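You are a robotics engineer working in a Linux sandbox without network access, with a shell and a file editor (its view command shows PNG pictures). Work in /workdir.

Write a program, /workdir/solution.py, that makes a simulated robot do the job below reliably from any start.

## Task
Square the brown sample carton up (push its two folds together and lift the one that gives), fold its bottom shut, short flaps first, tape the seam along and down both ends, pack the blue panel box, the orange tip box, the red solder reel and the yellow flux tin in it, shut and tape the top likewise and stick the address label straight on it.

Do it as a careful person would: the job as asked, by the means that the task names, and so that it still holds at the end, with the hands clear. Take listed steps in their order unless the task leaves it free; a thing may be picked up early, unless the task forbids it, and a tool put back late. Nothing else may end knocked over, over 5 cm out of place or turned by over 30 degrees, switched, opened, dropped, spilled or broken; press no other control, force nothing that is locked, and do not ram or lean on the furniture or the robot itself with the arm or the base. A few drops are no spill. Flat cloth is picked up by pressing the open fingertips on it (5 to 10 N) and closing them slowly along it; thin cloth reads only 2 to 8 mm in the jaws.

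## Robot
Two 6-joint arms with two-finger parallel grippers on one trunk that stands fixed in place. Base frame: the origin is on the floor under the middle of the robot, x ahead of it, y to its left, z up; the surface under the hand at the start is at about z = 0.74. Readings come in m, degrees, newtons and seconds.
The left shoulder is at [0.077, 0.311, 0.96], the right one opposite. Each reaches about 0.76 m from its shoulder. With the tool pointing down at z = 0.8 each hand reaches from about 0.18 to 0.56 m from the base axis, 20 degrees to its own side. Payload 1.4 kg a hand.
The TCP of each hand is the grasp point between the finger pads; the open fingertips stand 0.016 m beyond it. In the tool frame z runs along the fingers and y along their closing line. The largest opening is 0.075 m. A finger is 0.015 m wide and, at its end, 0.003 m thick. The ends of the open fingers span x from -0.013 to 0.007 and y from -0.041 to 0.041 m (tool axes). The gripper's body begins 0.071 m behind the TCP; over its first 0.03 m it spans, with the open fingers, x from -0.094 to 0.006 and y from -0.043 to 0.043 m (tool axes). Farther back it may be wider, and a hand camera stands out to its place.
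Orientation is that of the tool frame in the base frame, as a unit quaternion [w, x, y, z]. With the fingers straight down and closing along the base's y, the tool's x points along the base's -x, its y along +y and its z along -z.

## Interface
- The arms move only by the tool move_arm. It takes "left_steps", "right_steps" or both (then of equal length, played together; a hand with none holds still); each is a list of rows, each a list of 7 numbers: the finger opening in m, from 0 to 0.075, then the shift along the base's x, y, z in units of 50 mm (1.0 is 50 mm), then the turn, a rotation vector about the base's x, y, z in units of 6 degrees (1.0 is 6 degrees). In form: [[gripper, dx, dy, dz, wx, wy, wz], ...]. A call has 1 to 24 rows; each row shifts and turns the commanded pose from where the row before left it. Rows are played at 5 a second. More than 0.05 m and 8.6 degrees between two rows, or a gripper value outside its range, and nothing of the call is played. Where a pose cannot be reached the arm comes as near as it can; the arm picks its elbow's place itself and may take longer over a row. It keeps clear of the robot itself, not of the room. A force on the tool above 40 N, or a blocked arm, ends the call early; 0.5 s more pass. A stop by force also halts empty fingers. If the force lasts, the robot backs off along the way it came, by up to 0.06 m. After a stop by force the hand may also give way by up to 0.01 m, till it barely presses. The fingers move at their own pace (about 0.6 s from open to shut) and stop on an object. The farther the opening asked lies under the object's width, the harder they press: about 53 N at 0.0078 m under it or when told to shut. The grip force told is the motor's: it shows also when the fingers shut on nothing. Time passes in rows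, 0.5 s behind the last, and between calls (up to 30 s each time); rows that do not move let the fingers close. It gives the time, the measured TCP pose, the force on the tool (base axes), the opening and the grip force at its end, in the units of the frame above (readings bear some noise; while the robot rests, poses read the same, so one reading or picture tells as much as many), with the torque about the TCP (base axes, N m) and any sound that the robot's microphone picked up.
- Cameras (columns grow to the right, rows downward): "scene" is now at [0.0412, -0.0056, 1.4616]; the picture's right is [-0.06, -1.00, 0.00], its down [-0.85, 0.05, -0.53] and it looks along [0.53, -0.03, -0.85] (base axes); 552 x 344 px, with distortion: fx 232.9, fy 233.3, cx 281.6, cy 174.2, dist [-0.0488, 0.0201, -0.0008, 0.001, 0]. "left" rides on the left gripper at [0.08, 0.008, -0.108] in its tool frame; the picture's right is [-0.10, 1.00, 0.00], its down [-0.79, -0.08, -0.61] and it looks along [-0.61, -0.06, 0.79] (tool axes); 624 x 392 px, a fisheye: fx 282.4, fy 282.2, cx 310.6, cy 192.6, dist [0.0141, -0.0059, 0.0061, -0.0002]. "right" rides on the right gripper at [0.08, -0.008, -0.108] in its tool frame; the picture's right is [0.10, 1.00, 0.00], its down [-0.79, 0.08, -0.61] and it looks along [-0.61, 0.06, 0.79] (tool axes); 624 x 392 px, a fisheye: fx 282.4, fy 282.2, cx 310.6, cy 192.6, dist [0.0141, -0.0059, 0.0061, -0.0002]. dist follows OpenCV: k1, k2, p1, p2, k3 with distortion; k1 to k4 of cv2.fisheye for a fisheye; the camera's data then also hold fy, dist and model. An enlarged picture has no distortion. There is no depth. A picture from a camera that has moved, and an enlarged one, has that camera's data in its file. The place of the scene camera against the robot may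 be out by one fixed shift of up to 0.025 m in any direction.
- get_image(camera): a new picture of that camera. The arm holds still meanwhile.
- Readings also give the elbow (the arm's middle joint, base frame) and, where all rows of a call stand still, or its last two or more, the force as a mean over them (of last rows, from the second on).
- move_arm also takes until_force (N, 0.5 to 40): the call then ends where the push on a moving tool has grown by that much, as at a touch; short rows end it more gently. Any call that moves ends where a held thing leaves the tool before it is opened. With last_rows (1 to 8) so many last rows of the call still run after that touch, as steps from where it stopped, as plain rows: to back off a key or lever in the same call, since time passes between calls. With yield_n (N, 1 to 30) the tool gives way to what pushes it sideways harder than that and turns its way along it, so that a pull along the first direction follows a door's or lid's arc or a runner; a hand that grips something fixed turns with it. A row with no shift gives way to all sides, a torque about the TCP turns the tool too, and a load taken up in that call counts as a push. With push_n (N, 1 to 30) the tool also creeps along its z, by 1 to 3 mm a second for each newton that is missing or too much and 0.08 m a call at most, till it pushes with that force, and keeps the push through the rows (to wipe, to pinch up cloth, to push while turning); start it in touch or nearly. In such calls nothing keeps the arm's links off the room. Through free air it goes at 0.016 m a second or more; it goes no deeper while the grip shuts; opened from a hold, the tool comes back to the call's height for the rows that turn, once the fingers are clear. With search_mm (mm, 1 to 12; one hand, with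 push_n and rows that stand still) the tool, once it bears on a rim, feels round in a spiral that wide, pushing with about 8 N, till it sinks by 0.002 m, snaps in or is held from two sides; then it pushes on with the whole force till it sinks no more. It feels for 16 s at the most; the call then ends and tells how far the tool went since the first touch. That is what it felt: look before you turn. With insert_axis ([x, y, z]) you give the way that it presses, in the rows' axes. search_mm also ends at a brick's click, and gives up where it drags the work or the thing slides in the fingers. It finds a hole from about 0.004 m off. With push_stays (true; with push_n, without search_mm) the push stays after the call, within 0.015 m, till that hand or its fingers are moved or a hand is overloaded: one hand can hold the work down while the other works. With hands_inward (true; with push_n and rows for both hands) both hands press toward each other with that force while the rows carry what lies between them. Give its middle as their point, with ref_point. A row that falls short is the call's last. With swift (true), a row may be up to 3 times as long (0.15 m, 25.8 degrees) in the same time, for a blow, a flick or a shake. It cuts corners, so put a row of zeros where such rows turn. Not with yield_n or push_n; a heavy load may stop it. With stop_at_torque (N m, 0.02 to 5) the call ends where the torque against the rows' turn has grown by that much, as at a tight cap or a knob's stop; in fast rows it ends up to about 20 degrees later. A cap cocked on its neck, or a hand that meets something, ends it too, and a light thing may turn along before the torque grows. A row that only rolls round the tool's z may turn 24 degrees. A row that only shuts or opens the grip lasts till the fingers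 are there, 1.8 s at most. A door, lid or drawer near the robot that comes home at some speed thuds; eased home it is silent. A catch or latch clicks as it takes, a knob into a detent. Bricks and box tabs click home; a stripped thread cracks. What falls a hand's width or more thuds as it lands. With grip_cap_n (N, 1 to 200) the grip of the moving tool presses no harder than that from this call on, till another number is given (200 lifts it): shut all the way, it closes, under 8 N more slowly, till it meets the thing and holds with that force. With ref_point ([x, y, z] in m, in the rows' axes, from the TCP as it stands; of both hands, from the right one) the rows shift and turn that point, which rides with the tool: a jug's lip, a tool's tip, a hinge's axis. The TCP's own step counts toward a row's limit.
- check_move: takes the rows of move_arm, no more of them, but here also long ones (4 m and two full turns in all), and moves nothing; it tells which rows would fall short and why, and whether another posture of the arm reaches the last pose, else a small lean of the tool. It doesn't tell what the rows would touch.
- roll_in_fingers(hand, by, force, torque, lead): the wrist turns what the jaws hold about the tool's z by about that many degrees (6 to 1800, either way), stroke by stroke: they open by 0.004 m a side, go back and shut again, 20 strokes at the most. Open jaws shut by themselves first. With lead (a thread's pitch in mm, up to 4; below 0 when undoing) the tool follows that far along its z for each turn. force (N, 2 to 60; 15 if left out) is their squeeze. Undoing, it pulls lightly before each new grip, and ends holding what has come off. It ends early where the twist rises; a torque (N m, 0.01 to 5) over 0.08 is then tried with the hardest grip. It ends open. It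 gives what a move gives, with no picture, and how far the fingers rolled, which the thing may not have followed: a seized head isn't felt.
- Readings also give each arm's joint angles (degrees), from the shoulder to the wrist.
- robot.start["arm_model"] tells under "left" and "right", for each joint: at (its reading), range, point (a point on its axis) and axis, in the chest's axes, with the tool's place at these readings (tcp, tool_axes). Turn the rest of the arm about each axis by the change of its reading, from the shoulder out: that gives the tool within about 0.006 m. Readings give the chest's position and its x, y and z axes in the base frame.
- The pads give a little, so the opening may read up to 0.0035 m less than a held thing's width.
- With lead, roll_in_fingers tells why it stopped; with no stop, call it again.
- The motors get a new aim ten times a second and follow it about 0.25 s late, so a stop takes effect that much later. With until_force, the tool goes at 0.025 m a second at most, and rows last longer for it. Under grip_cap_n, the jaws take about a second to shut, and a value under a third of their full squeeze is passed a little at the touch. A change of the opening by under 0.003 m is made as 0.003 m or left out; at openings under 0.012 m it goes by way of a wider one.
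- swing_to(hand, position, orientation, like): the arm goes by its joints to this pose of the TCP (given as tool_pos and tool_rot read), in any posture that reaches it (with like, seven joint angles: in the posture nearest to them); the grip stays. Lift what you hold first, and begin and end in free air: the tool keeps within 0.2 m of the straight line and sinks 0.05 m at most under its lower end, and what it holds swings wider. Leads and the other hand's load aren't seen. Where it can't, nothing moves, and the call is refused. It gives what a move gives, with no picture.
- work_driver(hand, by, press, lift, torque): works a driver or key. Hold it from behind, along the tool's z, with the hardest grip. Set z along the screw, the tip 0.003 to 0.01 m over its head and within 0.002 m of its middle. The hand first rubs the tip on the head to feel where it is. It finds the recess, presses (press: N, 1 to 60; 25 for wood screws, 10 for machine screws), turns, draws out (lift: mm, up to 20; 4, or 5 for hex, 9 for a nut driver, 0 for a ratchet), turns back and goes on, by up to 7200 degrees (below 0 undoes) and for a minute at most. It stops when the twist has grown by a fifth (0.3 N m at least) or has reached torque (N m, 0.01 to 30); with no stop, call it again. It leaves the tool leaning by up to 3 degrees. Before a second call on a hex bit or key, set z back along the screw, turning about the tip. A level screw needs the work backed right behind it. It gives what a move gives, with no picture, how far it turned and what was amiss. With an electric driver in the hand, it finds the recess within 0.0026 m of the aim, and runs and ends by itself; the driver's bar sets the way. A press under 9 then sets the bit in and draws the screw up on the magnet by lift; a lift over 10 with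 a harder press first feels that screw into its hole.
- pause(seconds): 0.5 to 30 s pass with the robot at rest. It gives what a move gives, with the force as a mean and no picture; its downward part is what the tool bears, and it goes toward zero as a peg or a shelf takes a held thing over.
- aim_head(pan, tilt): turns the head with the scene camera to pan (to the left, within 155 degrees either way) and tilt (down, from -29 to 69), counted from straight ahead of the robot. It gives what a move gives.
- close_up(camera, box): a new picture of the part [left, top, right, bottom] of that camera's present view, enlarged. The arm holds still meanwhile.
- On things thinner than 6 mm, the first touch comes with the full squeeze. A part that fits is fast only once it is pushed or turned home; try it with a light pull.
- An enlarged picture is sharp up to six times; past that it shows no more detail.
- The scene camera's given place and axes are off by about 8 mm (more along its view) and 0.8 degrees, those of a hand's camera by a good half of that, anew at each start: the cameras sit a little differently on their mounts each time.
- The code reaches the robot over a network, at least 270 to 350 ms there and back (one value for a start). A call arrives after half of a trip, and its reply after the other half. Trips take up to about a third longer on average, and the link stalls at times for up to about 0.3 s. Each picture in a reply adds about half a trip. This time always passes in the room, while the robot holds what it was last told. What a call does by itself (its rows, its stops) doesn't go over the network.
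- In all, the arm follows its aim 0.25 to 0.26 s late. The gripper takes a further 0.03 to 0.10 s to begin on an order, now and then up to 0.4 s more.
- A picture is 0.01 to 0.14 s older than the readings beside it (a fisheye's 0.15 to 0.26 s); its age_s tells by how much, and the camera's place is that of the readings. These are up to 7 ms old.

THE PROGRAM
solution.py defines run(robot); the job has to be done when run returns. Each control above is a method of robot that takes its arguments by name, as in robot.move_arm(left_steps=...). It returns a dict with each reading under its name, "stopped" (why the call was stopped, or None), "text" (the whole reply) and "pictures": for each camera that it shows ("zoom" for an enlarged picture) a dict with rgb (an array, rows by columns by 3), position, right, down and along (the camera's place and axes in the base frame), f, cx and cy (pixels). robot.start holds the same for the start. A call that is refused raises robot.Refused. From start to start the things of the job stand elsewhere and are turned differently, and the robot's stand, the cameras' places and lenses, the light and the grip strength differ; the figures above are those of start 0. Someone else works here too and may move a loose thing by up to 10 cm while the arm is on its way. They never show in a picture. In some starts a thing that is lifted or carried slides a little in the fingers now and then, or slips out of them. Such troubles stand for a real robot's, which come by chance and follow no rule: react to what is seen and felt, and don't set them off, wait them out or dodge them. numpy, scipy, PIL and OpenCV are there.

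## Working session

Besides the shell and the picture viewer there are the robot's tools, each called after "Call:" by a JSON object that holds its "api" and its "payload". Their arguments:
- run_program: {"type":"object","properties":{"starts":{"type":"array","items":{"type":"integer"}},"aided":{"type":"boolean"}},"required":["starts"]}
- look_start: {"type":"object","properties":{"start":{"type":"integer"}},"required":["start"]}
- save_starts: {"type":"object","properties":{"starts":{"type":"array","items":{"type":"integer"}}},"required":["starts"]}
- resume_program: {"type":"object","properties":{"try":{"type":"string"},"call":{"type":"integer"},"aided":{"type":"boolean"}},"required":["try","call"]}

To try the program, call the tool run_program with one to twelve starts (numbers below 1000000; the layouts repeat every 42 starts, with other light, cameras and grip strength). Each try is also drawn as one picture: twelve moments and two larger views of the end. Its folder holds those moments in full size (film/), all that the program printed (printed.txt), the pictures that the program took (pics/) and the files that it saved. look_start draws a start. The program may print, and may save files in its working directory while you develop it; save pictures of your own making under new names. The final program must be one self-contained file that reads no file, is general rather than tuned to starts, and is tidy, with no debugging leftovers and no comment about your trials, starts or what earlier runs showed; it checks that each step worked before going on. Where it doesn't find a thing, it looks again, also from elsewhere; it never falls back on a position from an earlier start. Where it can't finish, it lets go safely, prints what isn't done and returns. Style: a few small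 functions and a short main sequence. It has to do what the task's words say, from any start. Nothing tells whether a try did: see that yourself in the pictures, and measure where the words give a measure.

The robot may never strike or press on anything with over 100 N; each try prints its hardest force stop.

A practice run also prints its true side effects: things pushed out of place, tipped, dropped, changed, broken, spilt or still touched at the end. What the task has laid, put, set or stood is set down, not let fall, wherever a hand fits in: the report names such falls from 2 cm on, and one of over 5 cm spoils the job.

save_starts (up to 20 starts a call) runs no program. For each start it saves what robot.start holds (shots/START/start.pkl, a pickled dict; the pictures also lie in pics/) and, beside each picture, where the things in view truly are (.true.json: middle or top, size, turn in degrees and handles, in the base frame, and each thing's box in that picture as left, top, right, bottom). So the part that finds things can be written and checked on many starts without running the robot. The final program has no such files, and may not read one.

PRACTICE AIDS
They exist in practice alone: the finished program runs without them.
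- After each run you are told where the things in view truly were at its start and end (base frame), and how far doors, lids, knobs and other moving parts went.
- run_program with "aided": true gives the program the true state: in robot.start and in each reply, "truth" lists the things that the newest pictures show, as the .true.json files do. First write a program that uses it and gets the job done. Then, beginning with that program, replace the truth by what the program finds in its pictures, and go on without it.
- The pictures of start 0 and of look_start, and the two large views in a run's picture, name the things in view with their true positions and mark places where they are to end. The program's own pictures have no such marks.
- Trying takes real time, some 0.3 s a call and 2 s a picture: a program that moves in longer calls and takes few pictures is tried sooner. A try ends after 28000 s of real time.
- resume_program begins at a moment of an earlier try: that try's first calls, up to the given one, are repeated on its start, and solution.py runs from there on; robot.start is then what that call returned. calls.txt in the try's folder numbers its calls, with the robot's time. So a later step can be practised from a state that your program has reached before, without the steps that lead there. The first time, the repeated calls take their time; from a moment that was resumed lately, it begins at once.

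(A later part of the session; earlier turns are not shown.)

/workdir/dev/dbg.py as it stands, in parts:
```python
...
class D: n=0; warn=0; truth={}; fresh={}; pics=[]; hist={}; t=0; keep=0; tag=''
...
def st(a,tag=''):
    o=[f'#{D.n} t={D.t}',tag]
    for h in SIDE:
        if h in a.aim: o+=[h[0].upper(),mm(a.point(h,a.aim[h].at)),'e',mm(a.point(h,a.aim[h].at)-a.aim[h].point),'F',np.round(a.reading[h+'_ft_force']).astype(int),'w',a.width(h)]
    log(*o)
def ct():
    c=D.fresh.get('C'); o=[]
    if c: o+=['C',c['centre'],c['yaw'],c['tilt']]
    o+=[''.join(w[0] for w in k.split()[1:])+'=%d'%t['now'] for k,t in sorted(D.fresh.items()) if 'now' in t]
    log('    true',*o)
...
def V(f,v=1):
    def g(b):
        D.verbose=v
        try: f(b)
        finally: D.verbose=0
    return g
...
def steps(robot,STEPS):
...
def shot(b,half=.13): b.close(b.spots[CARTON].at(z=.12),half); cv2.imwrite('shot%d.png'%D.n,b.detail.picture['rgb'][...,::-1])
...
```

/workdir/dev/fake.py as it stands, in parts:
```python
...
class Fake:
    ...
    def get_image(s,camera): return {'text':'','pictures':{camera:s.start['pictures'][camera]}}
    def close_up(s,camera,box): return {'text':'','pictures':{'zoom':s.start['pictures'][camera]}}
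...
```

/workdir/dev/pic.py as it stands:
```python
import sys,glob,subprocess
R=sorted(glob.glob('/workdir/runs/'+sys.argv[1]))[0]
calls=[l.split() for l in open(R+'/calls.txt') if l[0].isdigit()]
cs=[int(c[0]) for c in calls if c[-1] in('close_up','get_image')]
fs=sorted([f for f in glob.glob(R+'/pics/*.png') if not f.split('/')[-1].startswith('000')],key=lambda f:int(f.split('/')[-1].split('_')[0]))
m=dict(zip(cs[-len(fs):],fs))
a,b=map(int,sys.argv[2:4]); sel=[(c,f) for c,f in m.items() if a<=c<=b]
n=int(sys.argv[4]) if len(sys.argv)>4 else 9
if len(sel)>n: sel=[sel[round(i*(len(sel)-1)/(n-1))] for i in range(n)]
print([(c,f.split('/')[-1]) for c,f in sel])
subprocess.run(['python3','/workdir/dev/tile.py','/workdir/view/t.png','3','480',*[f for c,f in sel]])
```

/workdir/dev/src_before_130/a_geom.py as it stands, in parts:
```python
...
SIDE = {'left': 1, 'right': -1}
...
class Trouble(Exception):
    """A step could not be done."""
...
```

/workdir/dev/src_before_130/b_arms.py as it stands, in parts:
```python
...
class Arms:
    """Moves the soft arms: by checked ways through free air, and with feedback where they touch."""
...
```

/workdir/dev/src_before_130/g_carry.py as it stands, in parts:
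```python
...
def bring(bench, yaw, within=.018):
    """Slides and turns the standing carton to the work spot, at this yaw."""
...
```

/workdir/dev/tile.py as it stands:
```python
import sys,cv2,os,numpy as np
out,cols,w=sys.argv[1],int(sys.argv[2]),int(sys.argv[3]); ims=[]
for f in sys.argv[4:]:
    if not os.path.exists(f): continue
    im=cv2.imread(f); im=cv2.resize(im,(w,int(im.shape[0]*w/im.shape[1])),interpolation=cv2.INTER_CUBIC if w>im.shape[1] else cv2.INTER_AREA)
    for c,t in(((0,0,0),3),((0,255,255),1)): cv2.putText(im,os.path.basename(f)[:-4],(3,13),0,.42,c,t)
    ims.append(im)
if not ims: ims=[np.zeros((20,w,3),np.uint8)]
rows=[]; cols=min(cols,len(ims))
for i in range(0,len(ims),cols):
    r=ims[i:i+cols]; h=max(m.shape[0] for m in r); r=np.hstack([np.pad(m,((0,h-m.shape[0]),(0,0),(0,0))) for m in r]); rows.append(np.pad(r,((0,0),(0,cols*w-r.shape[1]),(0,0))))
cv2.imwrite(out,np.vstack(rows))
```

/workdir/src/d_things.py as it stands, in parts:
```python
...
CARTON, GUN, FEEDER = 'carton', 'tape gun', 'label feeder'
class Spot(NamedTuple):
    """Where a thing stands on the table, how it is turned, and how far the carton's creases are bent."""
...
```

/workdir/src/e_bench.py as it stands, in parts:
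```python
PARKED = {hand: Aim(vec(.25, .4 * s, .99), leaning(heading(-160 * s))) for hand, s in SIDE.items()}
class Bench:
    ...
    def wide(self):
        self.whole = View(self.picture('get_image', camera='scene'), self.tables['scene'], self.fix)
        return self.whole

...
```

Call:
{"api": "resume_program", "payload": {"try": "132_start19", "call": 250, "aided": true}}

```text
start 19: the program ran to its end; ended at 636 s after 69 calls; force stops 1, the hardest at 42 N; side effects: so carton back bottom is still touched; so carton front bottom is still touched; so gun is still touched; picture: runs/133_start19/film.png
truly, at the start (base frame, m): brown sample carton middle [0.315, 0.086, 0.742], turned -87.0 degrees; blue panel box middle [0.452, 0.382, 0.759], turned -2.0 degrees; brown sample carton inside top [0.273, 0.083, 0.818], turned -87.0 degrees; orange tip box middle [0.612, -0.425, 0.752], turned -87.0 degrees; red solder reel middle [0.562, 0.427, 0.756], turned -39.0 degrees; yellow flux tin middle [0.624, -0.252, 0.755], turned 19.0 degrees; address label middle [0.296, 0.338, 0.815], turned -98.0 degrees; brown sample carton back bottom flap middle [0.238, -0.069, 0.751], turned to 0.0 degrees (shut 90.0, open 0.0); brown sample carton back wall middle [0.324, -0.064, 0.751], turned to 178.0 degrees (shut 90.0, open 0.0); label feeder middle [0.329, 0.334, 0.777], turned -98.0 degrees; brown sample carton front bottom flap middle [0.229, 0.081, 0.742], turned to 0.0 degrees (shut 90.0, open 0.0); brown sample carton back top flap middle [0.41, -0.058, 0.751], turned to 0.0 degrees (shut 90.0, open 0.0); brown sample carton left bottom flap middle [0.231, 0.116, 0.748], turned to 0.0 degrees (shut 90.0, open 0.0); brown sample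 carton left wall middle [0.313, 0.121, 0.748], turned to 2.0 degrees (shut 90.0, open 0.0); brown sample carton front top flap middle [0.401, 0.091, 0.742], turned to 0.0 degrees (shut 90.0, open 0.0); brown sample carton left top flap middle [0.395, 0.126, 0.748], turned to 0.0 degrees (shut 90.0, open 0.0)
truly, at the end (base frame, m): brown sample carton middle [0.282, -0.03, 0.897], turned -38.0 degrees; blue panel box middle [0.452, 0.382, 0.759], turned -2.0 degrees; brown sample carton inside top [0.338, 0.026, 0.934], turned -38.0 degrees; orange tip box middle [0.612, -0.425, 0.752], turned -87.0 degrees; red solder reel middle [0.562, 0.427, 0.756], turned -39.0 degrees; yellow flux tin middle [0.624, -0.252, 0.755], turned 19.0 degrees; address label middle [0.296, 0.338, 0.815], turned -98.0 degrees; brown sample carton left bottom flap middle [0.284, 0.067, 0.951], turned to 95.1 degrees (shut 90.0, open 0.0); brown sample carton left wall middle [0.246, 0.096, 0.922], turned to 87.4 degrees (shut 90.0, open 0.0); red tape gun middle [0.411, -0.04, 1.203], turned -12.0 degrees; brown sample carton back bottom flap middle [0.369, 0.051, 0.938], turned to 87.0 degrees (shut 90.0, open 0.0); brown sample carton front bottom flap middle [0.316, -0.006, 0.941], turned to 90.4 degrees (shut 90.0, open 0.0); brown sample carton back wall middle [0.38, 0.088, 0.888], turned to 92.6 degrees (shut 90.0, open 0.0); brown sample carton left top flap middle [0.227, 0.106, 0.842], turned to 0.9 degrees (shut 90.0, open 0.0); brown sample carton right bottom flap middle [0.398, -0.019, 0.915], turned to 91.1 degrees (shut 90.0, open 0.0); brown sample carton back top flap middle [0.359, 0.098, 0.804], turned to 1.1 degrees (shut 90.0, open 0.0)
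truly, parts that move: brown sample carton back bottom flap turns from 90 (shut) to 0 (open) degrees: 0 at the start, -3.7 to 90.5 on the way, 87 at the end; brown sample carton back wall turns from 90 (shut) to 0 (open) degrees: 178 at the start, 45 to 178 on the way, 92.6 at the end; brown sample carton front bottom flap turns from 90 (shut) to 0 (open) degrees: 0 at the start, -1.1 to 90.6 on the way, 90.4 at the end; brown sample carton back top flap turns from 90 (shut) to 0 (open) degrees: 0 at the start, -1.5 to 7.8 on the way, 1.1 at the end; brown sample carton left bottom flap turns from 90 (shut) to 0 (open) degrees: 0 at the start, 0 to 165.4 on the way, 95.1 at the end; brown sample carton left wall turns from 90 (shut) to 0 (open) degrees: 2 at the start, 2 to 135 on the way, 87.4 at the end; brown sample carton front top flap turns from 90 (shut) to 0 (open) degrees: 0 at the start, -4.9 to 4.7 on the way, 0.3 at the end; brown sample carton left top flap turns from 90 (shut) to 0 (open) degrees: 0 at the start, 0 to 1.7 on the way, 0.9 at the end
```

```bash
cd /workdir; sed -E 's/ +/ /g' runs/133_start19/log.txt | cut -c1-150 | tail -n +6 | head -36; python3 dev/tile.py view/t.png 2 700 runs/133_start19/shot*.png runs/133_start19/film/1[01]*.png
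```

```text
#277 t=573 find carton (0.392,-0.020,-42,56) m0.05 err 6,-3,0 tilt 90 bbf=52 btf=0 bw=92 fbf=53 lbf=95 ltf=0 lw=87 rbf=88
#288 t=589 find carton (0.403,-0.030,-42,95) m0.05 err 6,-3,0 tilt 90 bbf=86 btf=1 bw=92 fbf=90 lbf=95 ltf=0 lw=87 rbf=91
#289 aim [175 0 -15] at [167 -5 -22] F [ 1 1 -3] 
#290 aim [175 0 -15] at [170 -1 -19] F [ 0 0 -4] 
#291 aim [175 0 -15] at [174 0 -17] F [-3 -3 -7] 
 roller [-3 10] -0.25
#293 aim [141 6 -55] at [143 6 -54] F [ 1 2 -3] 
#294 aim [117 6 -55] at [116 4 -54] F [ 4 0 -4] 
#295 aim [116 6 -55] at [114 5 -55] F [ 3 -1 -4] rip
#296 aim [114 6 -55] at [111 5 -56] F [ 5 -2 -4] 
#297 aim [111 6 -55] at [111 5 -56] F [ 6 1 -5] 
#298 aim [111 6 -45] at [111 4 -51] F [ 4 -2 -6] 
#299 aim [111 6 -35] at [111 4 -38] F [ 5 -1 -3] rip
#300 aim [111 6 -25] at [110 4 -26] F [ 9 3 -5] rip
#301 aim [110 6 -15] at [111 4 -14] F [ 6 -2 -8] 
#302 aim [111 6 -8] at [107 9 -3] F [ 5 -1 -6] rip
#303 aim [107 6 -8] at [111 11 -3] F [-2 -2 -5] 
#304 aim [113 6 22] at [113 7 25] F [-3 -4 -7] 
#305 aim [80 6 22] at [81 6 23] F [ 2 2 -3] 
#306 aim [80 6 13] at [79 3 9] F [ 0 -1 -4] rip
#307 aim [80 6 9] at [81 5 8] F [1 1 1] rip
#308 aim [80 6 8] at [81 7 7] F [1 0 2] 
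#309 aim [63 6 7] at [72 10 6] F [1 0 1] rip
#310 aim [47 6 6] at [50 8 6] F [2 2 2] rip
#311 aim [30 6 6] at [31 7 6] F [1 1 1] rip
#312 aim [13 6 6] at [15 7 6] F [1 3 3] rip
#313 aim [-3 6 6] at [-3 6 6] F [0 0 0] rip
#314 aim [-20 6 6] at [-20 7 5] F [1 1 1] rip
#315 aim [-37 6 5] at [-37 6 6] F [2 2 3] rip
 ! 316 move_arm ['heard: snap']
#317 t=630.7 before L [339 21 924] e [ 5 -6 9] F [-3 2 24] w 0.0426 R [ 381 -5 1053] e [-4 0 -2] F [-4 -4 -9] w 0.0218
#319 t=635.5 after L [285 70 998] e [-2 4 -6] F [ 2 -2 0] w 0.0409 R [ 381 -5 1053] e [-4 0 -2] F [-1 -1 -6] w 0.0218
 true C [0.282, -0.03, 0.897] -38.0 93 bbf=87 btf=1 bw=92 fbf=90 lbf=95 ltf=0 lw=87 rbf=91
Traceback (most recent call last):
 File "solution.py", line 2332, in steps
 D.tag=name; D.b=b; f(b); mark(b,name)
```

View /workdir/view/t.png

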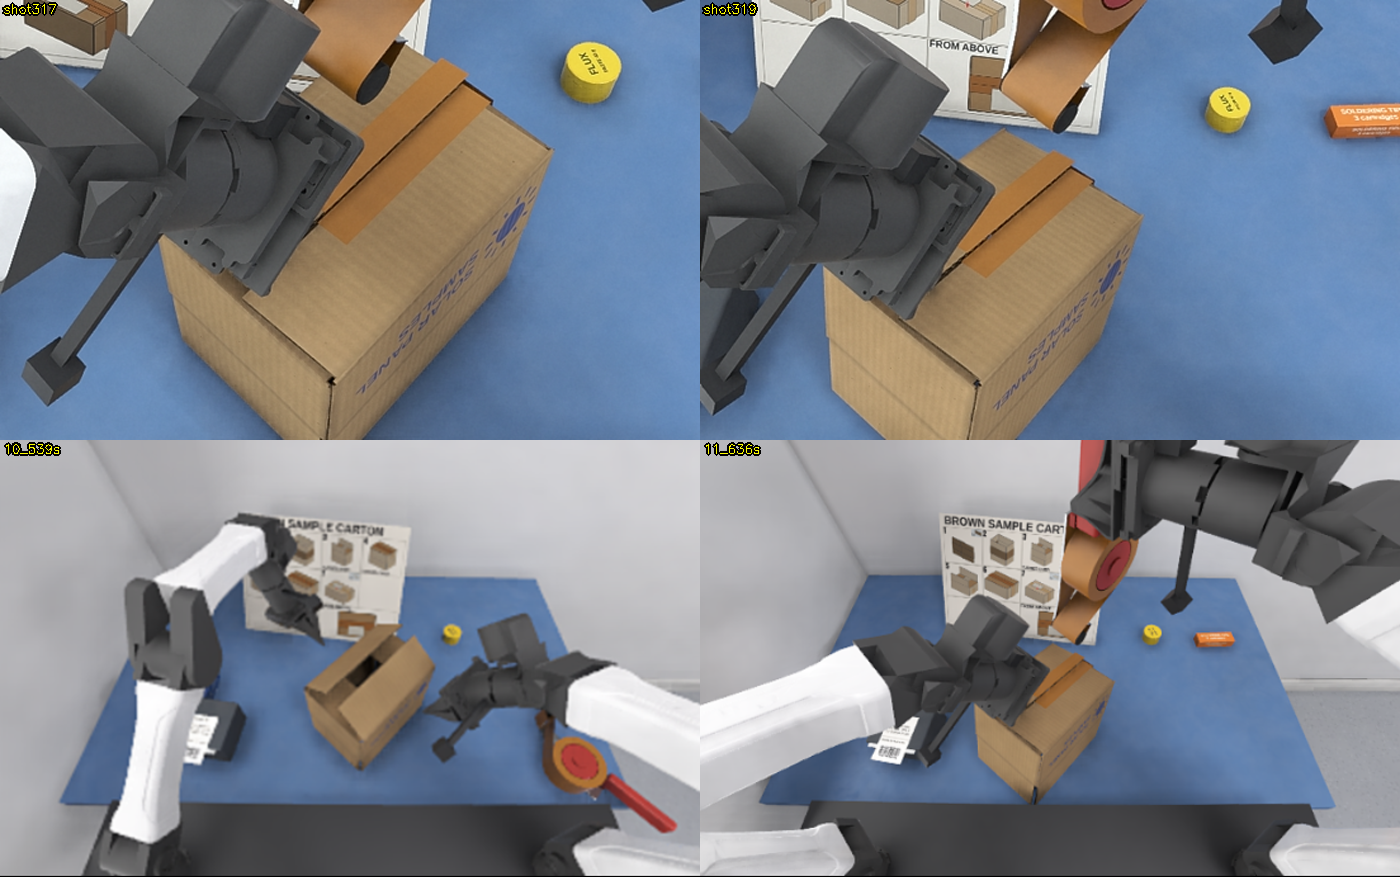

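```bash
cd /workdir; cat > dev/y2.py <<'E'
def run(robot):
    for c in ('left','right'):
        p=robot.get_image(camera=c)['pictures'][c]; cv2.imwrite(c+'.png',p['rgb'][...,::-1])
    p=robot.close_up(camera='left',box=[200,150,440,310])['pictures']['zoom']; cv2.imwrite('lz.png',p['rgb'][...,::-1])
E
dev/mk dev/y2.py
```

```text
01:03:39
```

Call:
{"api": "resume_program", "payload": {"try": "133_start19", "call": 317}}

```text
start 19: the program ran to its end; ended at 633 s after 3 calls; force stops 0; side effects: so carton back bottom is still touched; so carton front bottom is still touched; so gun is still touched; picture: runs/134_start19/film.png
truly, at the start (base frame, m): brown sample carton middle [0.315, 0.086, 0.742], turned -87.0 degrees; blue panel box middle [0.452, 0.382, 0.759], turned -2.0 degrees; brown sample carton inside top [0.273, 0.083, 0.818], turned -87.0 degrees; orange tip box middle [0.612, -0.425, 0.752], turned -87.0 degrees; red solder reel middle [0.562, 0.427, 0.756], turned -39.0 degrees; yellow flux tin middle [0.624, -0.252, 0.755], turned 19.0 degrees; address label middle [0.296, 0.338, 0.815], turned -98.0 degrees; brown sample carton back bottom flap middle [0.238, -0.069, 0.751], turned to 0.0 degrees (shut 90.0, open 0.0); brown sample carton back wall middle [0.324, -0.064, 0.751], turned to 178.0 degrees (shut 90.0, open 0.0); label feeder middle [0.329, 0.334, 0.777], turned -98.0 degrees; brown sample carton front bottom flap middle [0.229, 0.081, 0.742], turned to 0.0 degrees (shut 90.0, open 0.0); brown sample carton back top flap middle [0.41, -0.058, 0.751], turned to 0.0 degrees (shut 90.0, open 0.0); brown sample carton left bottom flap middle [0.231, 0.116, 0.748], turned to 0.0 degrees (shut 90.0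, open 0.0); brown sample carton left wall middle [0.313, 0.121, 0.748], turned to 2.0 degrees (shut 90.0, open 0.0); brown sample carton front top flap middle [0.401, 0.091, 0.742], turned to 0.0 degrees (shut 90.0, open 0.0); brown sample carton left top flap middle [0.395, 0.126, 0.748], turned to 0.0 degrees (shut 90.0, open 0.0)
truly, at the end (base frame, m): brown sample carton middle [0.346, -0.084, 0.864], turned -42.0 degrees; brown sample carton inside top [0.398, -0.027, 0.906], turned -42.0 degrees; orange tip box middle [0.612, -0.425, 0.752], turned -87.0 degrees; red solder reel middle [0.562, 0.427, 0.756], turned -39.0 degrees; yellow flux tin middle [0.624, -0.252, 0.755], turned 19.0 degrees; address label middle [0.296, 0.338, 0.815], turned -98.0 degrees; brown sample carton left bottom flap middle [0.344, 0.019, 0.905], turned to 95.1 degrees (shut 90.0, open 0.0); brown sample carton left wall middle [0.317, 0.046, 0.864], turned to 87.4 degrees (shut 90.0, open 0.0); red tape gun middle [0.411, -0.04, 1.204], turned -12.0 degrees; brown sample carton back bottom flap middle [0.428, -0.002, 0.914], turned to 87.0 degrees (shut 90.0, open 0.0); brown sample carton front bottom flap middle [0.372, -0.056, 0.912], turned to 90.4 degrees (shut 90.0, open 0.0); brown sample carton back wall middle [0.454, 0.026, 0.864], turned to 92.6 degrees (shut 90.0, open 0.0); brown sample carton left top flap middle [0.317, 0.045, 0.781], turned to 0.9 degrees (shut 90.0, open 0.0); brown sample carton right bottom flap middle [0.456, -0.077, 0.907], turned to 91.2 degrees (shut 90.0, open 0.0); brown sample carton back top flap middle [0.453, 0.025, 0.778], turned to 1.2 degrees (shut 90.0, open 0.0); brown sample carton front top flap middle [0.346, -0.084,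 0.778], turned to 0.2 degrees (shut 90.0, open 0.0)
truly, parts that move: brown sample carton back bottom flap turns from 90 (shut) to 0 (open) degrees: 0 at the start, 0 to 87 on the way, 87 at the end; brown sample carton back wall turns from 90 (shut) to 0 (open) degrees: 178 at the start, 90.5 to 178 on the way, 92.6 at the end; brown sample carton front bottom flap turns from 90 (shut) to 0 (open) degrees: 0 at the start, 0 to 90.4 on the way, 90.4 at the end; brown sample carton back top flap turns from 90 (shut) to 0 (open) degrees: 0 at the start, 0 to 1.7 on the way, 1.2 at the end; brown sample carton left bottom flap turns from 90 (shut) to 0 (open) degrees: 0 at the start, 0 to 95.3 on the way, 95.1 at the end; brown sample carton left wall turns from 90 (shut) to 0 (open) degrees: 2 at the start, 2 to 89.5 on the way, 87.4 at the end; brown sample carton front top flap turns from 90 (shut) to 0 (open) degrees: 0 at the start, 0 to 0.3 on the way, 0.2 at the end; brown sample carton left top flap turns from 90 (shut) to 0 (open) degrees: 0 at the start, 0 to 0.9 on the way, 0.9 at the end
```

```bash
cd /workdir; python3 dev/tile.py view/t.png 2 700 runs/134*/left.png runs/134*/lz.png
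```

```text
(no output)
```

View /workdir/view/t.png

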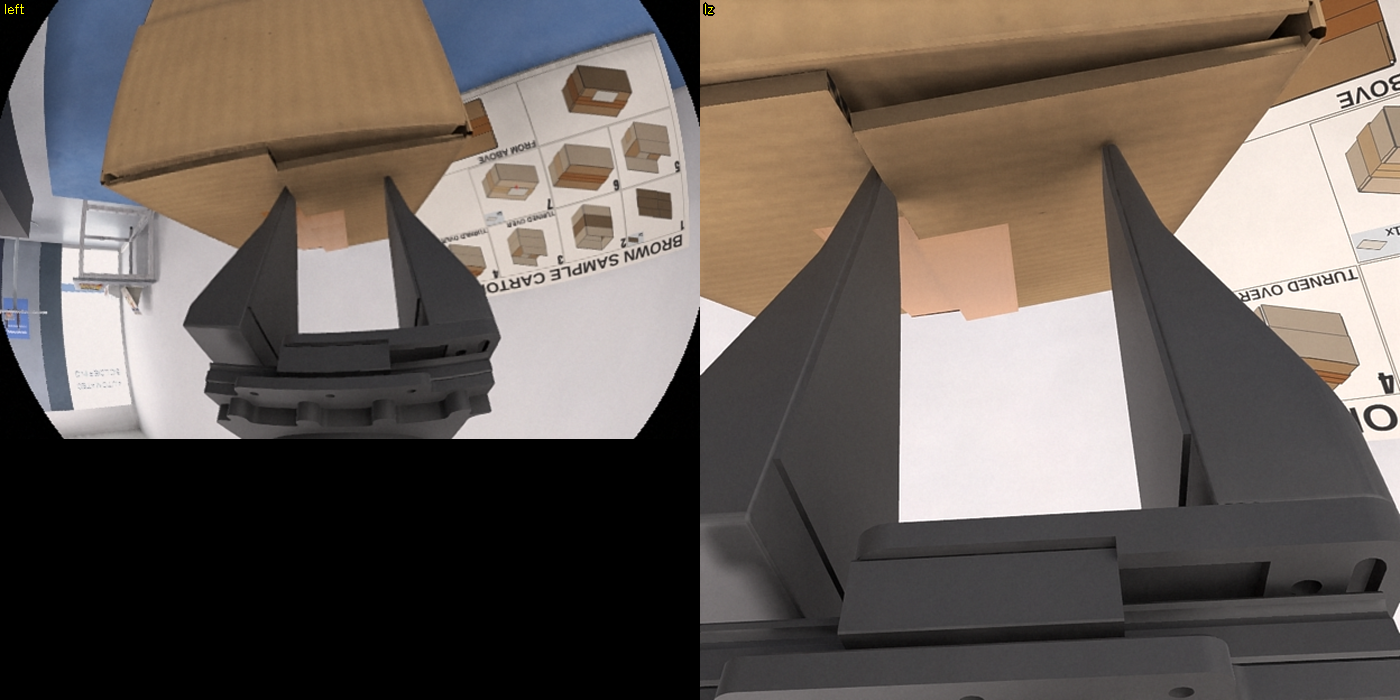

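```bash
cd /workdir; cat src/c_see.py
```

```text
# ---------------------------------------------------------------- seeing

# log(red / green) and log(blue / green), counted from the table's
HUES = {'table': (0, 0), 'blue': (-.12, .25), 'sheen': (.14, .1), 'grey': (.23, -.25), 'card': (.45, -.59),
        'tape': (.62, -.83), 'orange': (.78, -.96), 'red': (1.1, -.36), 'pink': (.6, -.22), 'yellow': (.36, -1.3)}
COLOURS = [*HUES, 'dark', 'white']
FINGERS = np.array([(x, s * y, z) for s in (1, -1) for x, y, z in
                    ((.007, .003, .016), (-.008, .003, .016), (.007, .023, -.05), (-.07, .023, -.05))])


def logs(picture):
    return np.log(cv2.GaussianBlur(picture['rgb'].astype(np.float32), (0, 0), .8) + 8)


def table_colour(picture):
    """The commonest bluish colour."""
    light = logs(picture)
    blueness = light[..., 2] - light[..., 0]
    return np.median(light[blueness > .75 * np.percentile(blueness, 93)], 0)


class View:
    """A picture sorted into colours, with its camera corrected by `fix` (a shift and a turn)."""

    def __init__(self, picture, table, fix=np.zeros(6)):
        self.picture = picture
        self.correct(fix)
        self.matrix = np.array([[picture['f'], 0, picture['cx']], [0, picture.get('fy', picture['f']), picture['cy']],
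                                [0, 0, 1]])
        self.dist = vec(*picture.get('dist', np.zeros(5)))
        self.fisheye = picture.get('model') == 'fisheye'
        self.cover = 0.                                 # how many pixels speak for the last fit
        light = logs(picture) - table
        self.hue = light[..., (0, 2)] - light[..., 1:2]
        self.colour = np.argmin([((self.hue - centre) ** 2).sum(-1) for centre in HUES.values()], 0)
        grey = self.colour == COLOURS.index('grey')
        self.colour[grey & (light[..., 1] < -.05)] = COLOURS.index('dark')
        self.colour[grey & (light[..., 1] > .3)] = COLOURS.index('white')

    def correct(self, fix):
        self.origin = self.picture['position'] + fix[:3]
        self.axes = cv2.Rodrigues(fix[3:])[0] @ np.column_stack([self.picture[k] for k in ('right', 'down', 'along')])

    def project(self, points):
        local = (points - self.origin) @ self.axes
        flat = local[..., :2] / np.maximum(local[..., 2:], .01)
        radius, k = np.linalg.norm(flat, axis=-1, keepdims=True) + 1e-9, self.dist
        if self.fisheye:
            flat = flat / radius * np.arctan(radius) * np.polyval([*k[::-1], 1], np.arctan(radius) ** 2)
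        else:
            flat = flat * (1 + k[0] * radius ** 2 + k[1] * radius ** 4)
        return flat * np.diag(self.matrix)[:2] + self.matrix[:2, 2]

    def on_level(self, pixels, z):
        """Where the pixels' rays meet the height z."""
        undistort = cv2.fisheye.undistortPoints if self.fisheye else cv2.undistortPoints
        flat = undistort(np.reshape(pixels, (-1, 1, 2)).astype(float), self.matrix, self.dist)[:, 0]
        rays = np.c_[flat, np.ones(len(flat))] @ self.axes.T
        return self.origin + rays * (z - self.origin[2]) / rays[:, 2:]

    def has(self, colours):
        return np.isin(self.colour, [COLOURS.index(name) for name in colours.split()])

    def draw(self, solids):
        """The mask of convex solids, each given by its corners."""
        mask = np.zeros(self.colour.shape, np.uint8)
        for corners in solids:
            pixels = np.clip(self.project(corners) * 16, -1e6, 1e6).astype(np.int32)
            cv2.fillConvexPoly(mask, cv2.convexHull(pixels), 1, shift=4)
        return mask

    def share(self, solids, colours, outside=()):
        """How much of the solids' outline has these colours."""
        mask = self.draw(solids) > self.draw(outside)
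        return self.has(colours)[mask].mean() if mask.any() else 0.

    def misfit(self, looks, outside):
        """The bare table inside the outline and the thing's colours just around it, against its colours inside."""
        inside = self.draw([solid for _, solids in looks for solid in solids])
        matt = self.draw([solid for colours, solids in looks if colours for solid in solids])
        around = cv2.dilate(inside, np.ones((int(inside.sum() ** .5 / 3) | 1,) * 2)) > inside | self.draw(outside)
        colours = set(' '.join(colours for colours, _ in looks).split())
        own = self.has(' '.join(colours - {'dark', 'grey', 'white'} or colours - {'dark'} or colours))
        return (self.has('table')[matt > 0].sum() + own[around].sum()) / (own[inside > 0].sum() + 1)

    def hue_at(self, points):
        return cv2.mean(self.hue, self.draw([Box(point, np.full(3, .003)).corners() for point in points]))[:2] * vec(1, 1)

    def blobs(self, colours, z, outside=()):
        """The patches of these colours as points at height z, the largest first."""
        mask = cv2.morphologyEx((self.has(colours) > self.draw(outside)).astype(np.uint8), cv2.MORPH_OPEN, np.ones((2, 2)))
        count, labels, stats, _ = cv2.connectedComponentsWithStats(mask)
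        order = 1 + np.argsort(-stats[1:, cv2.CC_STAT_AREA])
        return [self.on_level(np.argwhere(labels == i)[:, ::-1], z) for i in order[:8] if stats[i, cv2.CC_STAT_AREA] > 8]

    def edge_turn(self, colours, middle, along, out):
        """How far the outline of these colours is turned against the level edge from middle - along to middle + along."""
        places, offsets = np.linspace(-1, 1, 41), np.arange(-.014, .014, .0005)
        pixels = self.project(middle + places[:, None, None] * along + offsets[:, None] * out).astype(np.float32)
        own = cv2.remap(self.has(colours).astype(np.float32), pixels, None, cv2.INTER_LINEAR)
        reach = offsets[np.cumsum(own - .3, 1).argmax(1)]
        seen = abs(reach) < .012
        if seen.sum() > 15:
            return np.degrees(theilslopes(reach[seen], places[seen])[0]) / np.cross(along, out)[2]

    def fit(self, looks, guesses, moves, outside=()):
        """The values for which looks(values), a list of (colours, solids), covers its colours best."""
        other = np.where(self.has('table'), -1, -.2)
        worth = {colours: np.where(self.has(colours) > self.draw(outside), 1, other * bool(colours)).astype(np.float32)
                 for colours, _ in looks(guesses[0])}

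        def score(values):
            total, covered = 0., np.zeros(self.colour.shape, np.uint8)
            for colours, solids in looks(values):
                mask = cv2.subtract(self.draw(solids), covered)
                total += cv2.mean(worth[colours], mask)[0] * cv2.countNonZero(mask)
                covered |= mask
            return total

        def climb(values, sizes):
            best, start, most = score(values), values, 36 * np.abs(moves).max(0)
            for size in sizes:
                before = None
                while before != best:
                    before = best
                    for move in np.vstack([moves, -moves]) * size:
                        while (abs(values + move - start) <= most).all() and (tried := score(values + move)) > best:
                            best, values = tried, values + move
            return values, best

        guesses = sorted((vec(*guess) for guess in guesses), key=score)[-4:]
        rough, _ = max((climb(guess, (4, 2)) for guess in guesses), key=lambda found: found[1])
        values, self.cover = climb(rough, (1, .5, .25))
        return values

    def fingertip(self, tcp, axes, reach):
        """The pixel of the shut fingers' tip, within `reach` of where it should be, and how well the wedge fits."""
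        tip = tcp + axes @ TIP
        pixel = self.project(tip)
        scale = self.matrix[0, 0] / ((tip - self.origin) @ self.axes[:, 2])
        half, room = int(.022 * scale), int(reach * scale)
        edge = 2 * (half + room)
        column, row = np.clip(np.round(pixel), 0, np.array(self.colour.shape[::-1])).astype(int) + edge
        wedge = np.pad(self.draw([tcp + FINGERS @ axes.T]), edge)[row - half:row + half + 1, column - half:column + half + 1]
        ring = cv2.dilate(wedge, np.ones((half // 2 * 2 + 1,) * 2)) - wedge
        template = (wedge / max(wedge.sum(), 1) - ring / max(ring.sum(), 1)).astype(np.float32)
        dark = np.pad(self.has('dark').astype(np.float32), edge, constant_values=.5)
        half += room
        match = cv2.matchTemplate(dark[row - half:row + half + 1, column - half:column + half + 1], template, cv2.TM_CCORR)
        _, quality, _, place = cv2.minMaxLoc(match)
        return pixel + place - room, quality


def camera_fix(sightings):
    """The scene camera's shift and turn that put the fingertips, each a (view, tcp, axes), where they are seen."""
    fix = np.zeros(6)
    for reach in (.055, .015):
        found = [(view, tcp + axes @ TIP, *view.fingertip(tcp, axes, reach)) for view, tcp, axes in sightings]
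        found = [entry for entry in found if entry[3] > .6]

        def misses(fix):
            for view, *_ in sightings:
                view.correct(fix)
            return np.array([(view.project(tip) - pixel) / view.matrix[0, 0] * norm(tip - view.origin)
                             for view, tip, pixel, _ in found]).ravel()

        prior = vec(.02, .02, .02, .012, .012, .012)
        fix = least_squares(lambda fix: np.r_[misses(fix) / .003, fix / prior], fix, loss='soft_l1', x_scale=prior).x
        agreeing = (np.linalg.norm(misses(fix).reshape(-1, 2), axis=1) < .01).sum()
    return fix, agreeing
```

```bash
cd /workdir; python3 dev/pic.py 132_start18 760 804 6; ls runs/132_start18/film; cat dev/benches.py
```

```text
[(763, '825_zoom.png'), (764, '826_zoom.png'), (767, '829_zoom.png'), (801, '863_zoom.png'), (804, '866_zoom.png')]
00_0s.png
01_43s.png
02_93s.png
03_154s.png
04_247s.png
05_398s.png
06_561s.png
07_745s.png
08_923s.png
09_1137s.png
10_1402s.png
11_1690s.png
exec(open('/workdir/dev/sleeve_set.py').read())
import builtins
P=builtins.print
def benches(mark='survey'):
    out={}
    for R in sorted(glob.glob('/workdir/runs/1[1-9]*_start*')):
        n=int(R.split('start')[1])
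        try:
            if mark in pickle.load(open(R+'/state.pkl','rb')): out[n]=R
        except Exception: pass
    for n,R in sorted(out.items()):
        b=bench_of(R,mark); b.kinds[GUN]=Gun(); yield n,b
def resurvey(b,R):
    """the new board for a bench of an older run"""
    view=View(load(sorted(glob.glob(R+'/pics/03[01]_scene.png'))[0]),b.tables['scene'],b.fix)
    b.wide=lambda:view; f=b.find; b.find=lambda n:None; Bench.survey(b); del b.wide,b.find; return b
def show(b,R,calls,guess,name=CARTON,cols=3,w=500):
    Zs=zooms(R); ims=[]; Bench.match=_match
    for n,g in zip(calls,guess):
        b.detail=v=View(load(Zs[n]),b.tables['scene'],b.fix); s=b.match(name,v,[g]); P(n,s and np.round(s,3),s and round(b.misfit(name,s),3),round(b.misfit(name,g),3))
        im=v.picture['rgb'][...,::-1].copy(); im[v.draw(b.hiding(name))>0]//=2
        for c,S in b.kinds[name].looks(s or g):
            for q in S: cv2.polylines(im,[cv2.convexHull(np.clip(v.project(q),-1e4,1e4).astype(np.int32))],True,(0,255,0),1)
        ims.append(cv2.resize(im,(w,w*5//8),interpolation=cv2.INTER_AREA))
    ims+=[ims[0]*0]*(-len(ims)%cols); cv2.imwrite('/workdir/view/t.png',np.vstack([np.hstack(ims[i:i+cols]) for i in range(0,len(ims),cols)]))
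```

```bash
cd /workdir; cat > dev/y1.py <<'E'
_w=Arms.withdraw
def w(a,*h,**k):
    shot(D.b,.2); st(a,'before'); ct(); raise Trouble('enough')
Arms.withdraw=w
def run(robot):
    steps(robot,[('pack',0),('short2',V(fold_short,1))])
E
dev/res "132_start18:pack" dev/y1.py
```

```text
runs/132_start18 pack call 764
01:06:48
```

Call:
{"api": "resume_program", "payload": {"try": "132_start18", "call": 764, "aided": true}}

```text
start 18: the program ran to its end; ended at 1616 s after 34 calls; force stops 0; side effects: so carton left top is still touched; so carton right top is still touched; picture: runs/135_start18/film.png
truly, at the start (base frame, m): blue panel box middle [0.543, 0.184, 0.759], turned 28.0 degrees; brown sample carton inside top [0.359, -0.011, 0.818], turned -87.0 degrees; orange tip box middle [0.501, -0.525, 0.752], turned 115.0 degrees; red solder reel middle [0.604, -0.025, 0.756], turned -89.0 degrees; yellow flux tin middle [0.377, -0.518, 0.755], turned -30.0 degrees; address label middle [0.348, 0.242, 0.815], turned -98.0 degrees; brown sample carton left bottom flap middle [0.317, 0.022, 0.748], turned to 0.0 degrees (shut 90.0, open 0.0); brown sample carton left wall middle [0.399, 0.026, 0.748], turned to 2.0 degrees (shut 90.0, open 0.0); brown sample carton front bottom flap middle [0.315, -0.014, 0.742], turned to 0.0 degrees (shut 90.0, open 0.0); label feeder middle [0.38, 0.237, 0.777], turned -98.0 degrees; brown sample carton left top flap middle [0.482, 0.031, 0.748], turned to 0.0 degrees (shut 90.0, open 0.0); brown sample carton front top flap middle [0.487, -0.004, 0.742], turned to 0.0 degrees (shut 90.0, open 0.0); red tape gun middle [0.419, -0.356, 0.769], turned 10.0 degrees; brown sample carton back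 bottom flap middle [0.323, -0.163, 0.751], turned to 0.0 degrees (shut 90.0, open 0.0); brown sample carton back wall middle [0.41, -0.159, 0.751], turned to 178.0 degrees (shut 90.0, open 0.0); brown sample carton right bottom flap middle [0.329, -0.198, 0.744], turned to -0.0 degrees (shut 90.0, open 0.0)
truly, at the end (base frame, m): brown sample carton middle [0.313, -0.037, 0.79], turned 87.0 degrees; blue panel box middle [0.42, -0.063, 0.766], turned -96.0 degrees; brown sample carton inside top [0.39, -0.041, 0.748], turned 87.0 degrees; orange tip box middle [0.368, 0.009, 0.759], turned -92.0 degrees; red solder reel middle [0.36, -0.118, 0.763], turned -153.0 degrees; yellow flux tin middle [0.421, 0.011, 0.762], turned 69.0 degrees; address label middle [0.348, 0.242, 0.815], turned -98.0 degrees; brown sample carton left top flap middle [0.385, -0.12, 0.81], turned to 129.2 degrees (shut 90.0, open 0.0); brown sample carton right top flap middle [0.396, 0.044, 0.811], turned to 128.0 degrees (shut 90.0, open 0.0); brown sample carton left wall middle [0.384, -0.15, 0.79], turned to 87.5 degrees (shut 90.0, open 0.0); brown sample carton right wall middle [0.397, 0.074, 0.79], turned to 87.5 degrees (shut 90.0, open 0.0); brown sample carton left bottom flap middle [0.385, -0.112, 0.746], turned to 89.6 degrees (shut 90.0, open 0.0); brown sample carton right bottom flap middle [0.396, 0.035, 0.746], turned to 89.7 degrees (shut 90.0, open 0.0); brown sample carton back wall middle [0.467, -0.039, 0.79], turned to 92.5 degrees (shut 90.0, open 0.0); brown sample carton front bottom flap middle [0.352, -0.039, 0.742], turned to 89.8 degrees (shut 90.0, open 0.0); brown sample carton back bottom flap middle [0.429, -0.037, 0.742], turned to 89.9 degrees (shut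 90.0, open 0.0)
truly, parts that move: brown sample carton left bottom flap turns from 90 (shut) to 0 (open) degrees: 0 at the start, 0 to 135.6 on the way, 89.6 at the end; brown sample carton left wall turns from 90 (shut) to 0 (open) degrees: 2 at the start, 2 to 135 on the way, 87.5 at the end; brown sample carton front bottom flap turns from 90 (shut) to 0 (open) degrees: 0 at the start, -2.7 to 90.4 on the way, 89.8 at the end; brown sample carton left top flap turns from 90 (shut) to 0 (open) degrees: 0 at the start, -78.8 to 129.2 on the way, 129.2 at the end; brown sample carton front top flap turns from 90 (shut) to 0 (open) degrees: 0 at the start, -1.1 to 3 on the way, -0.2 at the end; brown sample carton back bottom flap turns from 90 (shut) to 0 (open) degrees: 0 at the start, -2 to 90.4 on the way, 89.9 at the end; brown sample carton back wall turns from 90 (shut) to 0 (open) degrees: 178 at the start, 45 to 178 on the way, 92.5 at the end; brown sample carton right bottom flap turns from 90 (shut) to 0 (open) degrees: -0 at the start, -0.1 to 161 on the way, 89.7 at the end
```

```bash
cd /workdir; sed -E 's/ +/ /g' runs/135*/log.txt | cut -c1-150 | grep -B20 -A1 before; python3 dev/tile.py view/t.png 2 700 runs/135*/shot*.png runs/135*/film/11*.png
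```

```text
#777 L [-2 0 -1] [1 2 0] w0 R [ 1 -2 1] [ 0 -2 2] w0
#778 L [0 0 2] [-4 3 0] w0 R [-2 0 0] [-1 -2 2] w0
#779 L [0 0 1] [-2 4 1] w0 R [0 1 1] [ 2 -2 1] w0
#780 L [0 2 0] [-2 2 1] w0 R [ 0 -2 0] [-1 -3 2] w0
#781 L [ 0 4 -1] [0 4 2] w0 R [-1 -3 0] [ 1 -3 2] w0
#782 L [ 0 5 -1] [-5 6 1] w0 R [-1 -5 -1] [-1 -6 3] w0
#783 L [ 0 3 -1] [0 4 2] w0 R [-1 -3 0] [ 0 -6 3] w0
#784 L [ 1 -4 2] [0 3 3] w0 R [0 3 2] [-2 -4 5] w0
#785 L [ 2 -7 5] [-2 4 4] w0 R [1 7 3] [-1 -4 4] w0
#786 L [ 2 -7 4] [1 0 3] w0 R [1 7 3] [ 0 -2 2] w0
#787 L [ 2 -6 4] [1 0 1] w0 R [1 7 2] [ 0 -2 4] w0
#788 L [ 2 -6 3] [ 3 -1 2] w0 R [1 5 2] [0 1 2] w0
#789 L [ 2 -5 3] [-1 0 3] w0 R [3 4 5] [0 0 3] w0
#790 L [ 3 -4 3] [ 0 -1 2] w0 R [1 1 1] [-1 0 4] w0
#791 L [-2 0 0] [-1 0 3] w0 R [1 1 1] [-2 1 3] w0
#792 L [-4 0 -2] [ 3 -2 2] w0 R [-1 3 -1] [1 2 4] w0
#793 L [ 0 -1 1] [-1 0 3] w0 R [1 5 2] [-3 2 4] w0
#794 L [0 0 0] [-5 0 3] w0 R [ 7 13 8] [-1 3 5] w0
#795 L [-1 0 -1] [-1 0 3] w0 R [ 5 11 7] [-3 3 6] w0
#796 L [-1 0 -1] [ 3 -4 2] w0 R [ 5 11 6] [0 6 9] w0
#798 t=1615.1 before L [390 40 796] e [-1 0 -1] F [ 1 -2 2] w 0.0 R [390 -96 803] e [ 5 11 7] F [2 7 7] w 0.0
 true C [0.313, -0.037, 0.79] 87.0 90 bbf=89 bw=92 fbf=89 lbf=89 ltf=129 lw=87 rbf=89 rtf=128 rw=87
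Traceback (most recent call last):
 File "solution.py", line 2332, in steps
 D.tag=name; D.b=b; f(b); mark(b,name)
 ~^^^
 File "solution.py", line 2303, in g
 try: f(b)
 ~^^^
 File "solution.py", line 1488, in fold_short
 fold(bench, -90, plan)
 ~~~~^^^^^^^^^^^^^^^^^^
 File "solution.py", line 1447, in fold
 arms.withdraw(*SIDE, back=.11)
 ~~~~~~~~~~~~~^^^^^^^^^^^^^^^^^
 File "solution.py", line 2452, in w
 shot(D.b,.2); st(a,'before'); ct(); raise Trouble('enough')
 ^^^^^^^^^^^^^^^^^^^^^^^
```

View /workdir/view/t.png

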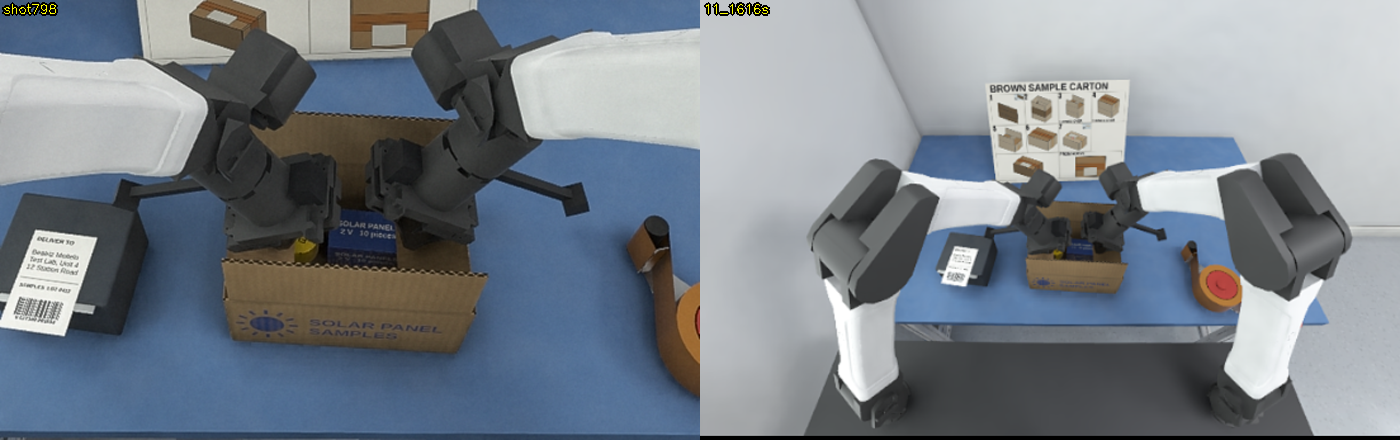

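```bash
cd /workdir; sed -n 800,808p runs/132_start15/calls.txt; cat > dev/y1.py <<'E'
_c=carry
def carry(b,p):
    _c(b,p); raise Trouble('enough')
def go(b):
    D.n=804; b.spots[CARTON]=Spot(.384,-.024,-222,90); b.spots[GUN]=Spot(.382,-.502,35)
    b.arms.sent={h:(PARKED[h].tcp,PARKED[h].axes,0.) for h in SIDE}; b.arms.aim=dict(PARKED)
    b.wide(); D.split=1; D.verbose=2; bring(b,-40)
def run(robot):
    steps(robot,[('long2',0),('t',go)])
E
dev/res "132_start15:long2" dev/y1.py
```

```text
800 1606.3 s close_up
801 1610.5 s move_arm
802 1616.2 s move_arm
803 1616.6 s close_up
804 1617.2 s close_up
805 1622.2 s move_arm
806 1625.5 s move_arm
807 1625.9 s close_up
808 1627.8 s move_arm
runs/132_start15 long2 call 723
01:29:25
```

Call:
{"api": "resume_program", "payload": {"try": "132_start15", "call": 804, "aided": true}}

```text
start 15: the program ran to its end; ended at 1666 s after 34 calls; force stops 0; side effects: none; picture: runs/136_start15/film.png
truly, at the start (base frame, m): brown sample carton middle [0.372, 0.114, 0.742], turned -64.0 degrees; blue panel box middle [0.558, 0.073, 0.759], turned -60.0 degrees; brown sample carton inside top [0.334, 0.096, 0.818], turned -64.0 degrees; orange tip box middle [0.673, -0.413, 0.752], turned 159.0 degrees; red solder reel middle [0.448, 0.379, 0.756], turned -38.0 degrees; yellow flux tin middle [0.28, -0.434, 0.755], turned -175.0 degrees; address label middle [0.23, 0.358, 0.815], turned -92.0 degrees; brown sample carton left wall middle [0.357, 0.145, 0.748], turned to 2.0 degrees (shut 90.0, open 0.0); brown sample carton left top flap middle [0.431, 0.181, 0.748], turned to 0.0 degrees (shut 90.0, open 0.0); label feeder middle [0.263, 0.357, 0.777], turned -92.0 degrees; brown sample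 carton left bottom flap middle [0.283, 0.11, 0.748], turned to 0.0 degrees (shut 90.0, open 0.0); brown sample carton front top flap middle [0.45, 0.151, 0.742], turned to 0.0 degrees (shut 90.0, open 0.0); brown sample carton front bottom flap middle [0.294, 0.076, 0.742], turned to 0.0 degrees (shut 90.0, open 0.0); red tape gun middle [0.369, -0.256, 0.769], turned 10.0 degrees; brown sample carton back wall middle [0.437, -0.022, 0.751], turned to 178.0 degrees (shut 90.0, open 0.0); brown sample carton back top flap middle [0.515, 0.016, 0.751], turned to 0.0 degrees (shut 90.0, open 0.0)
truly, at the end (base frame, m): brown sample carton middle [0.418, -0.083, 0.79], turned 160.0 degrees; blue panel box middle [0.46, 0.013, 0.765], turned -20.0 degrees; brown sample carton inside top [0.444, -0.011, 0.748], turned 160.0 degrees; orange tip box middle [0.389, -0.025, 0.759], turned -23.0 degrees; red solder reel middle [0.506, -0.063, 0.763], turned -67.0 degrees; yellow flux tin middle [0.39, 0.033, 0.762], turned 55.0 degrees; address label middle [0.23, 0.358, 0.815], turned -92.0 degrees; brown sample carton left top flap middle [0.513, -0.035, 0.834], turned to 89.9 degrees (shut 90.0, open 0.0); brown sample carton front top flap middle [0.431, -0.047, 0.838], turned to 90.2 degrees (shut 90.0, open 0.0); brown sample carton right wall middle [0.339, 0.027, 0.79], turned to 89.9 degrees (shut 90.0, open 0.0); brown sample carton right top flap middle [0.375, 0.014, 0.834], turned to 89.9 degrees (shut 90.0, open 0.0); brown sample carton left wall middle [0.549, -0.048, 0.79], turned to 89.9 degrees (shut 90.0, open 0.0); brown sample carton back top flap middle [0.457, 0.026, 0.838], turned to 89.9 degrees (shut 90.0, open 0.0); brown sample carton left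 bottom flap middle [0.513, -0.035, 0.745], turned to 89.7 degrees (shut 90.0, open 0.0); brown sample carton front bottom flap middle [0.431, -0.047, 0.742], turned to 90.0 degrees (shut 90.0, open 0.0); brown sample carton back bottom flap middle [0.457, 0.026, 0.742], turned to 90.0 degrees (shut 90.0, open 0.0)
truly, parts that move: brown sample carton left wall turns from 90 (shut) to 0 (open) degrees: 2 at the start, 2 to 135 on the way, 89.9 at the end; brown sample carton left top flap turns from 90 (shut) to 0 (open) degrees: 0 at the start, -69.9 to 131 on the way, 89.9 at the end; brown sample carton left bottom flap turns from 90 (shut) to 0 (open) degrees: 0 at the start, 0 to 157.8 on the way, 89.7 at the end; brown sample carton front top flap turns from 90 (shut) to 0 (open) degrees: 0 at the start, -3.2 to 90.3 on the way, 90.2 at the end; brown sample carton front bottom flap turns from 90 (shut) to 0 (open) degrees: 0 at the start, -0.8 to 90.3 on the way, 90 at the end; brown sample carton back wall turns from 90 (shut) to 0 (open) degrees: 178 at the start, 45 to 178 on the way, 90.1 at the end; brown sample carton back top flap turns from 90 (shut) to 0 (open) degrees: 0 at the start, -1.1 to 90.3 on the way, 89.9 at the end; brown sample carton right bottom flap turns from 90 (shut) to 0 (open) degrees: -0 at the start, -0 to 134.4 on the way, 89.7 at the end
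```

```bash
cd /workdir; sed -E 's/ +/ /g; s/ [a-z]+=.*//' runs/136*/log.txt | cut -c1-150 | head -24; ls runs/136*/pics | head -30; python3 dev/tile.py view/t.png 4 360 $(ls runs/136*/pics/*zoom.png | sed -n 3,14p)
```

```text
#808
#810 L [-4 4 -1] [-4 2 0] w0 R [-6 -2 -1] [-1 -1 2] w0 [333 -79] 138.0 90
#812 L [0 1 3] [-1 0 -1] w0 R [-2 0 -1] [-2 -1 1] w0 [333 -79] 138.0 90
#814 L [ 1 -4 1] [7 6 0] w0 R [ 3 5 11] [-9 -9 4] w0 [335 -78] 138.0 90
#816 L [ 12 -10 6] [ 7 5 -1] w0 R [-14 16 8] [-8 -5 2] w0 [336 -78] 138.0 90
#818 L [ 30 -13 17] [ 7 6 -1] w0 R [-31 20 8] [-9 -6 4] w0 [340 -80] 140.0 90
#820 L [ 10 -39 32] [ 4 -2 -2] w0 R [-9 31 24] [-5 -1 3] w0 [363 -73] 145.0 90
#822 L [ 29 -45 44] [ 3 -1 0] w0 R [-28 30 27] [-4 -2 4] w0 [364 -72] 145.0 90
#824 L [ 44 -50 52] [0 0 0] w0 R [-39 25 30] [-3 -4 6] w0 [373 -67] 148.0 90
#826 L [ 50 -47 53] [-2 1 -1] w0 R [-49 17 33] [-6 -4 7] w0 [378 -61] 151.0 90
#828 L [ 50 -47 53] [0 2 0] w0 R [-49 17 34] [-2 -3 7] w0 [378 -61] 151.0 90
#830 L [ 36 -32 31] [0 0 1] w0 R [-50 16 32] [-4 -5 10] w0 [378 -61] 151.0 90
#832 L [ 32 -28 24] [-1 0 1] w0 R [-50 17 32] [-2 -5 9] w0 [379 -60] 151.0 90
#834 L [ 32 -28 25] [1 0 1] w0 R [-50 17 32] [ 0 -5 10] w0 [379 -60] 151.0 90
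#836 L [ 21 -19 24] [2 0 2] w0 R [-30 16 31] [2 3 6] w0 [395 -63] 154.0 90
#838 L [0 2 1] [ 1 -1 -1] w0 R [-5 -1 3] [-2 0 1] w0 [418 -83] 160.0 90
Traceback (most recent call last):
 File "solution.py", line 2332, in steps
 D.tag=name; D.b=b; f(b); mark(b,name)
 ~^^^
 File "solution.py", line 2456, in go
 b.wide(); D.split=1; D.verbose=2; bring(b,-40)
 ~~~~~^^^^^^^
 File "solution.py", line 1405, in bring
867_zoom.json
867_zoom.png
868_scene.json
868_scene.png
871_zoom.json
871_zoom.png
873_zoom.json
873_zoom.png
875_zoom.json
875_zoom.png
877_zoom.json
877_zoom.png
879_zoom.json
879_zoom.png
881_zoom.json
881_zoom.png
883_zoom.json
883_zoom.png
885_zoom.json
885_zoom.png
887_zoom.json
887_zoom.png
889_zoom.json
889_zoom.png
891_zoom.json
891_zoom.png
893_zoom.json
893_zoom.png
895_zoom.json
895_zoom.png
```

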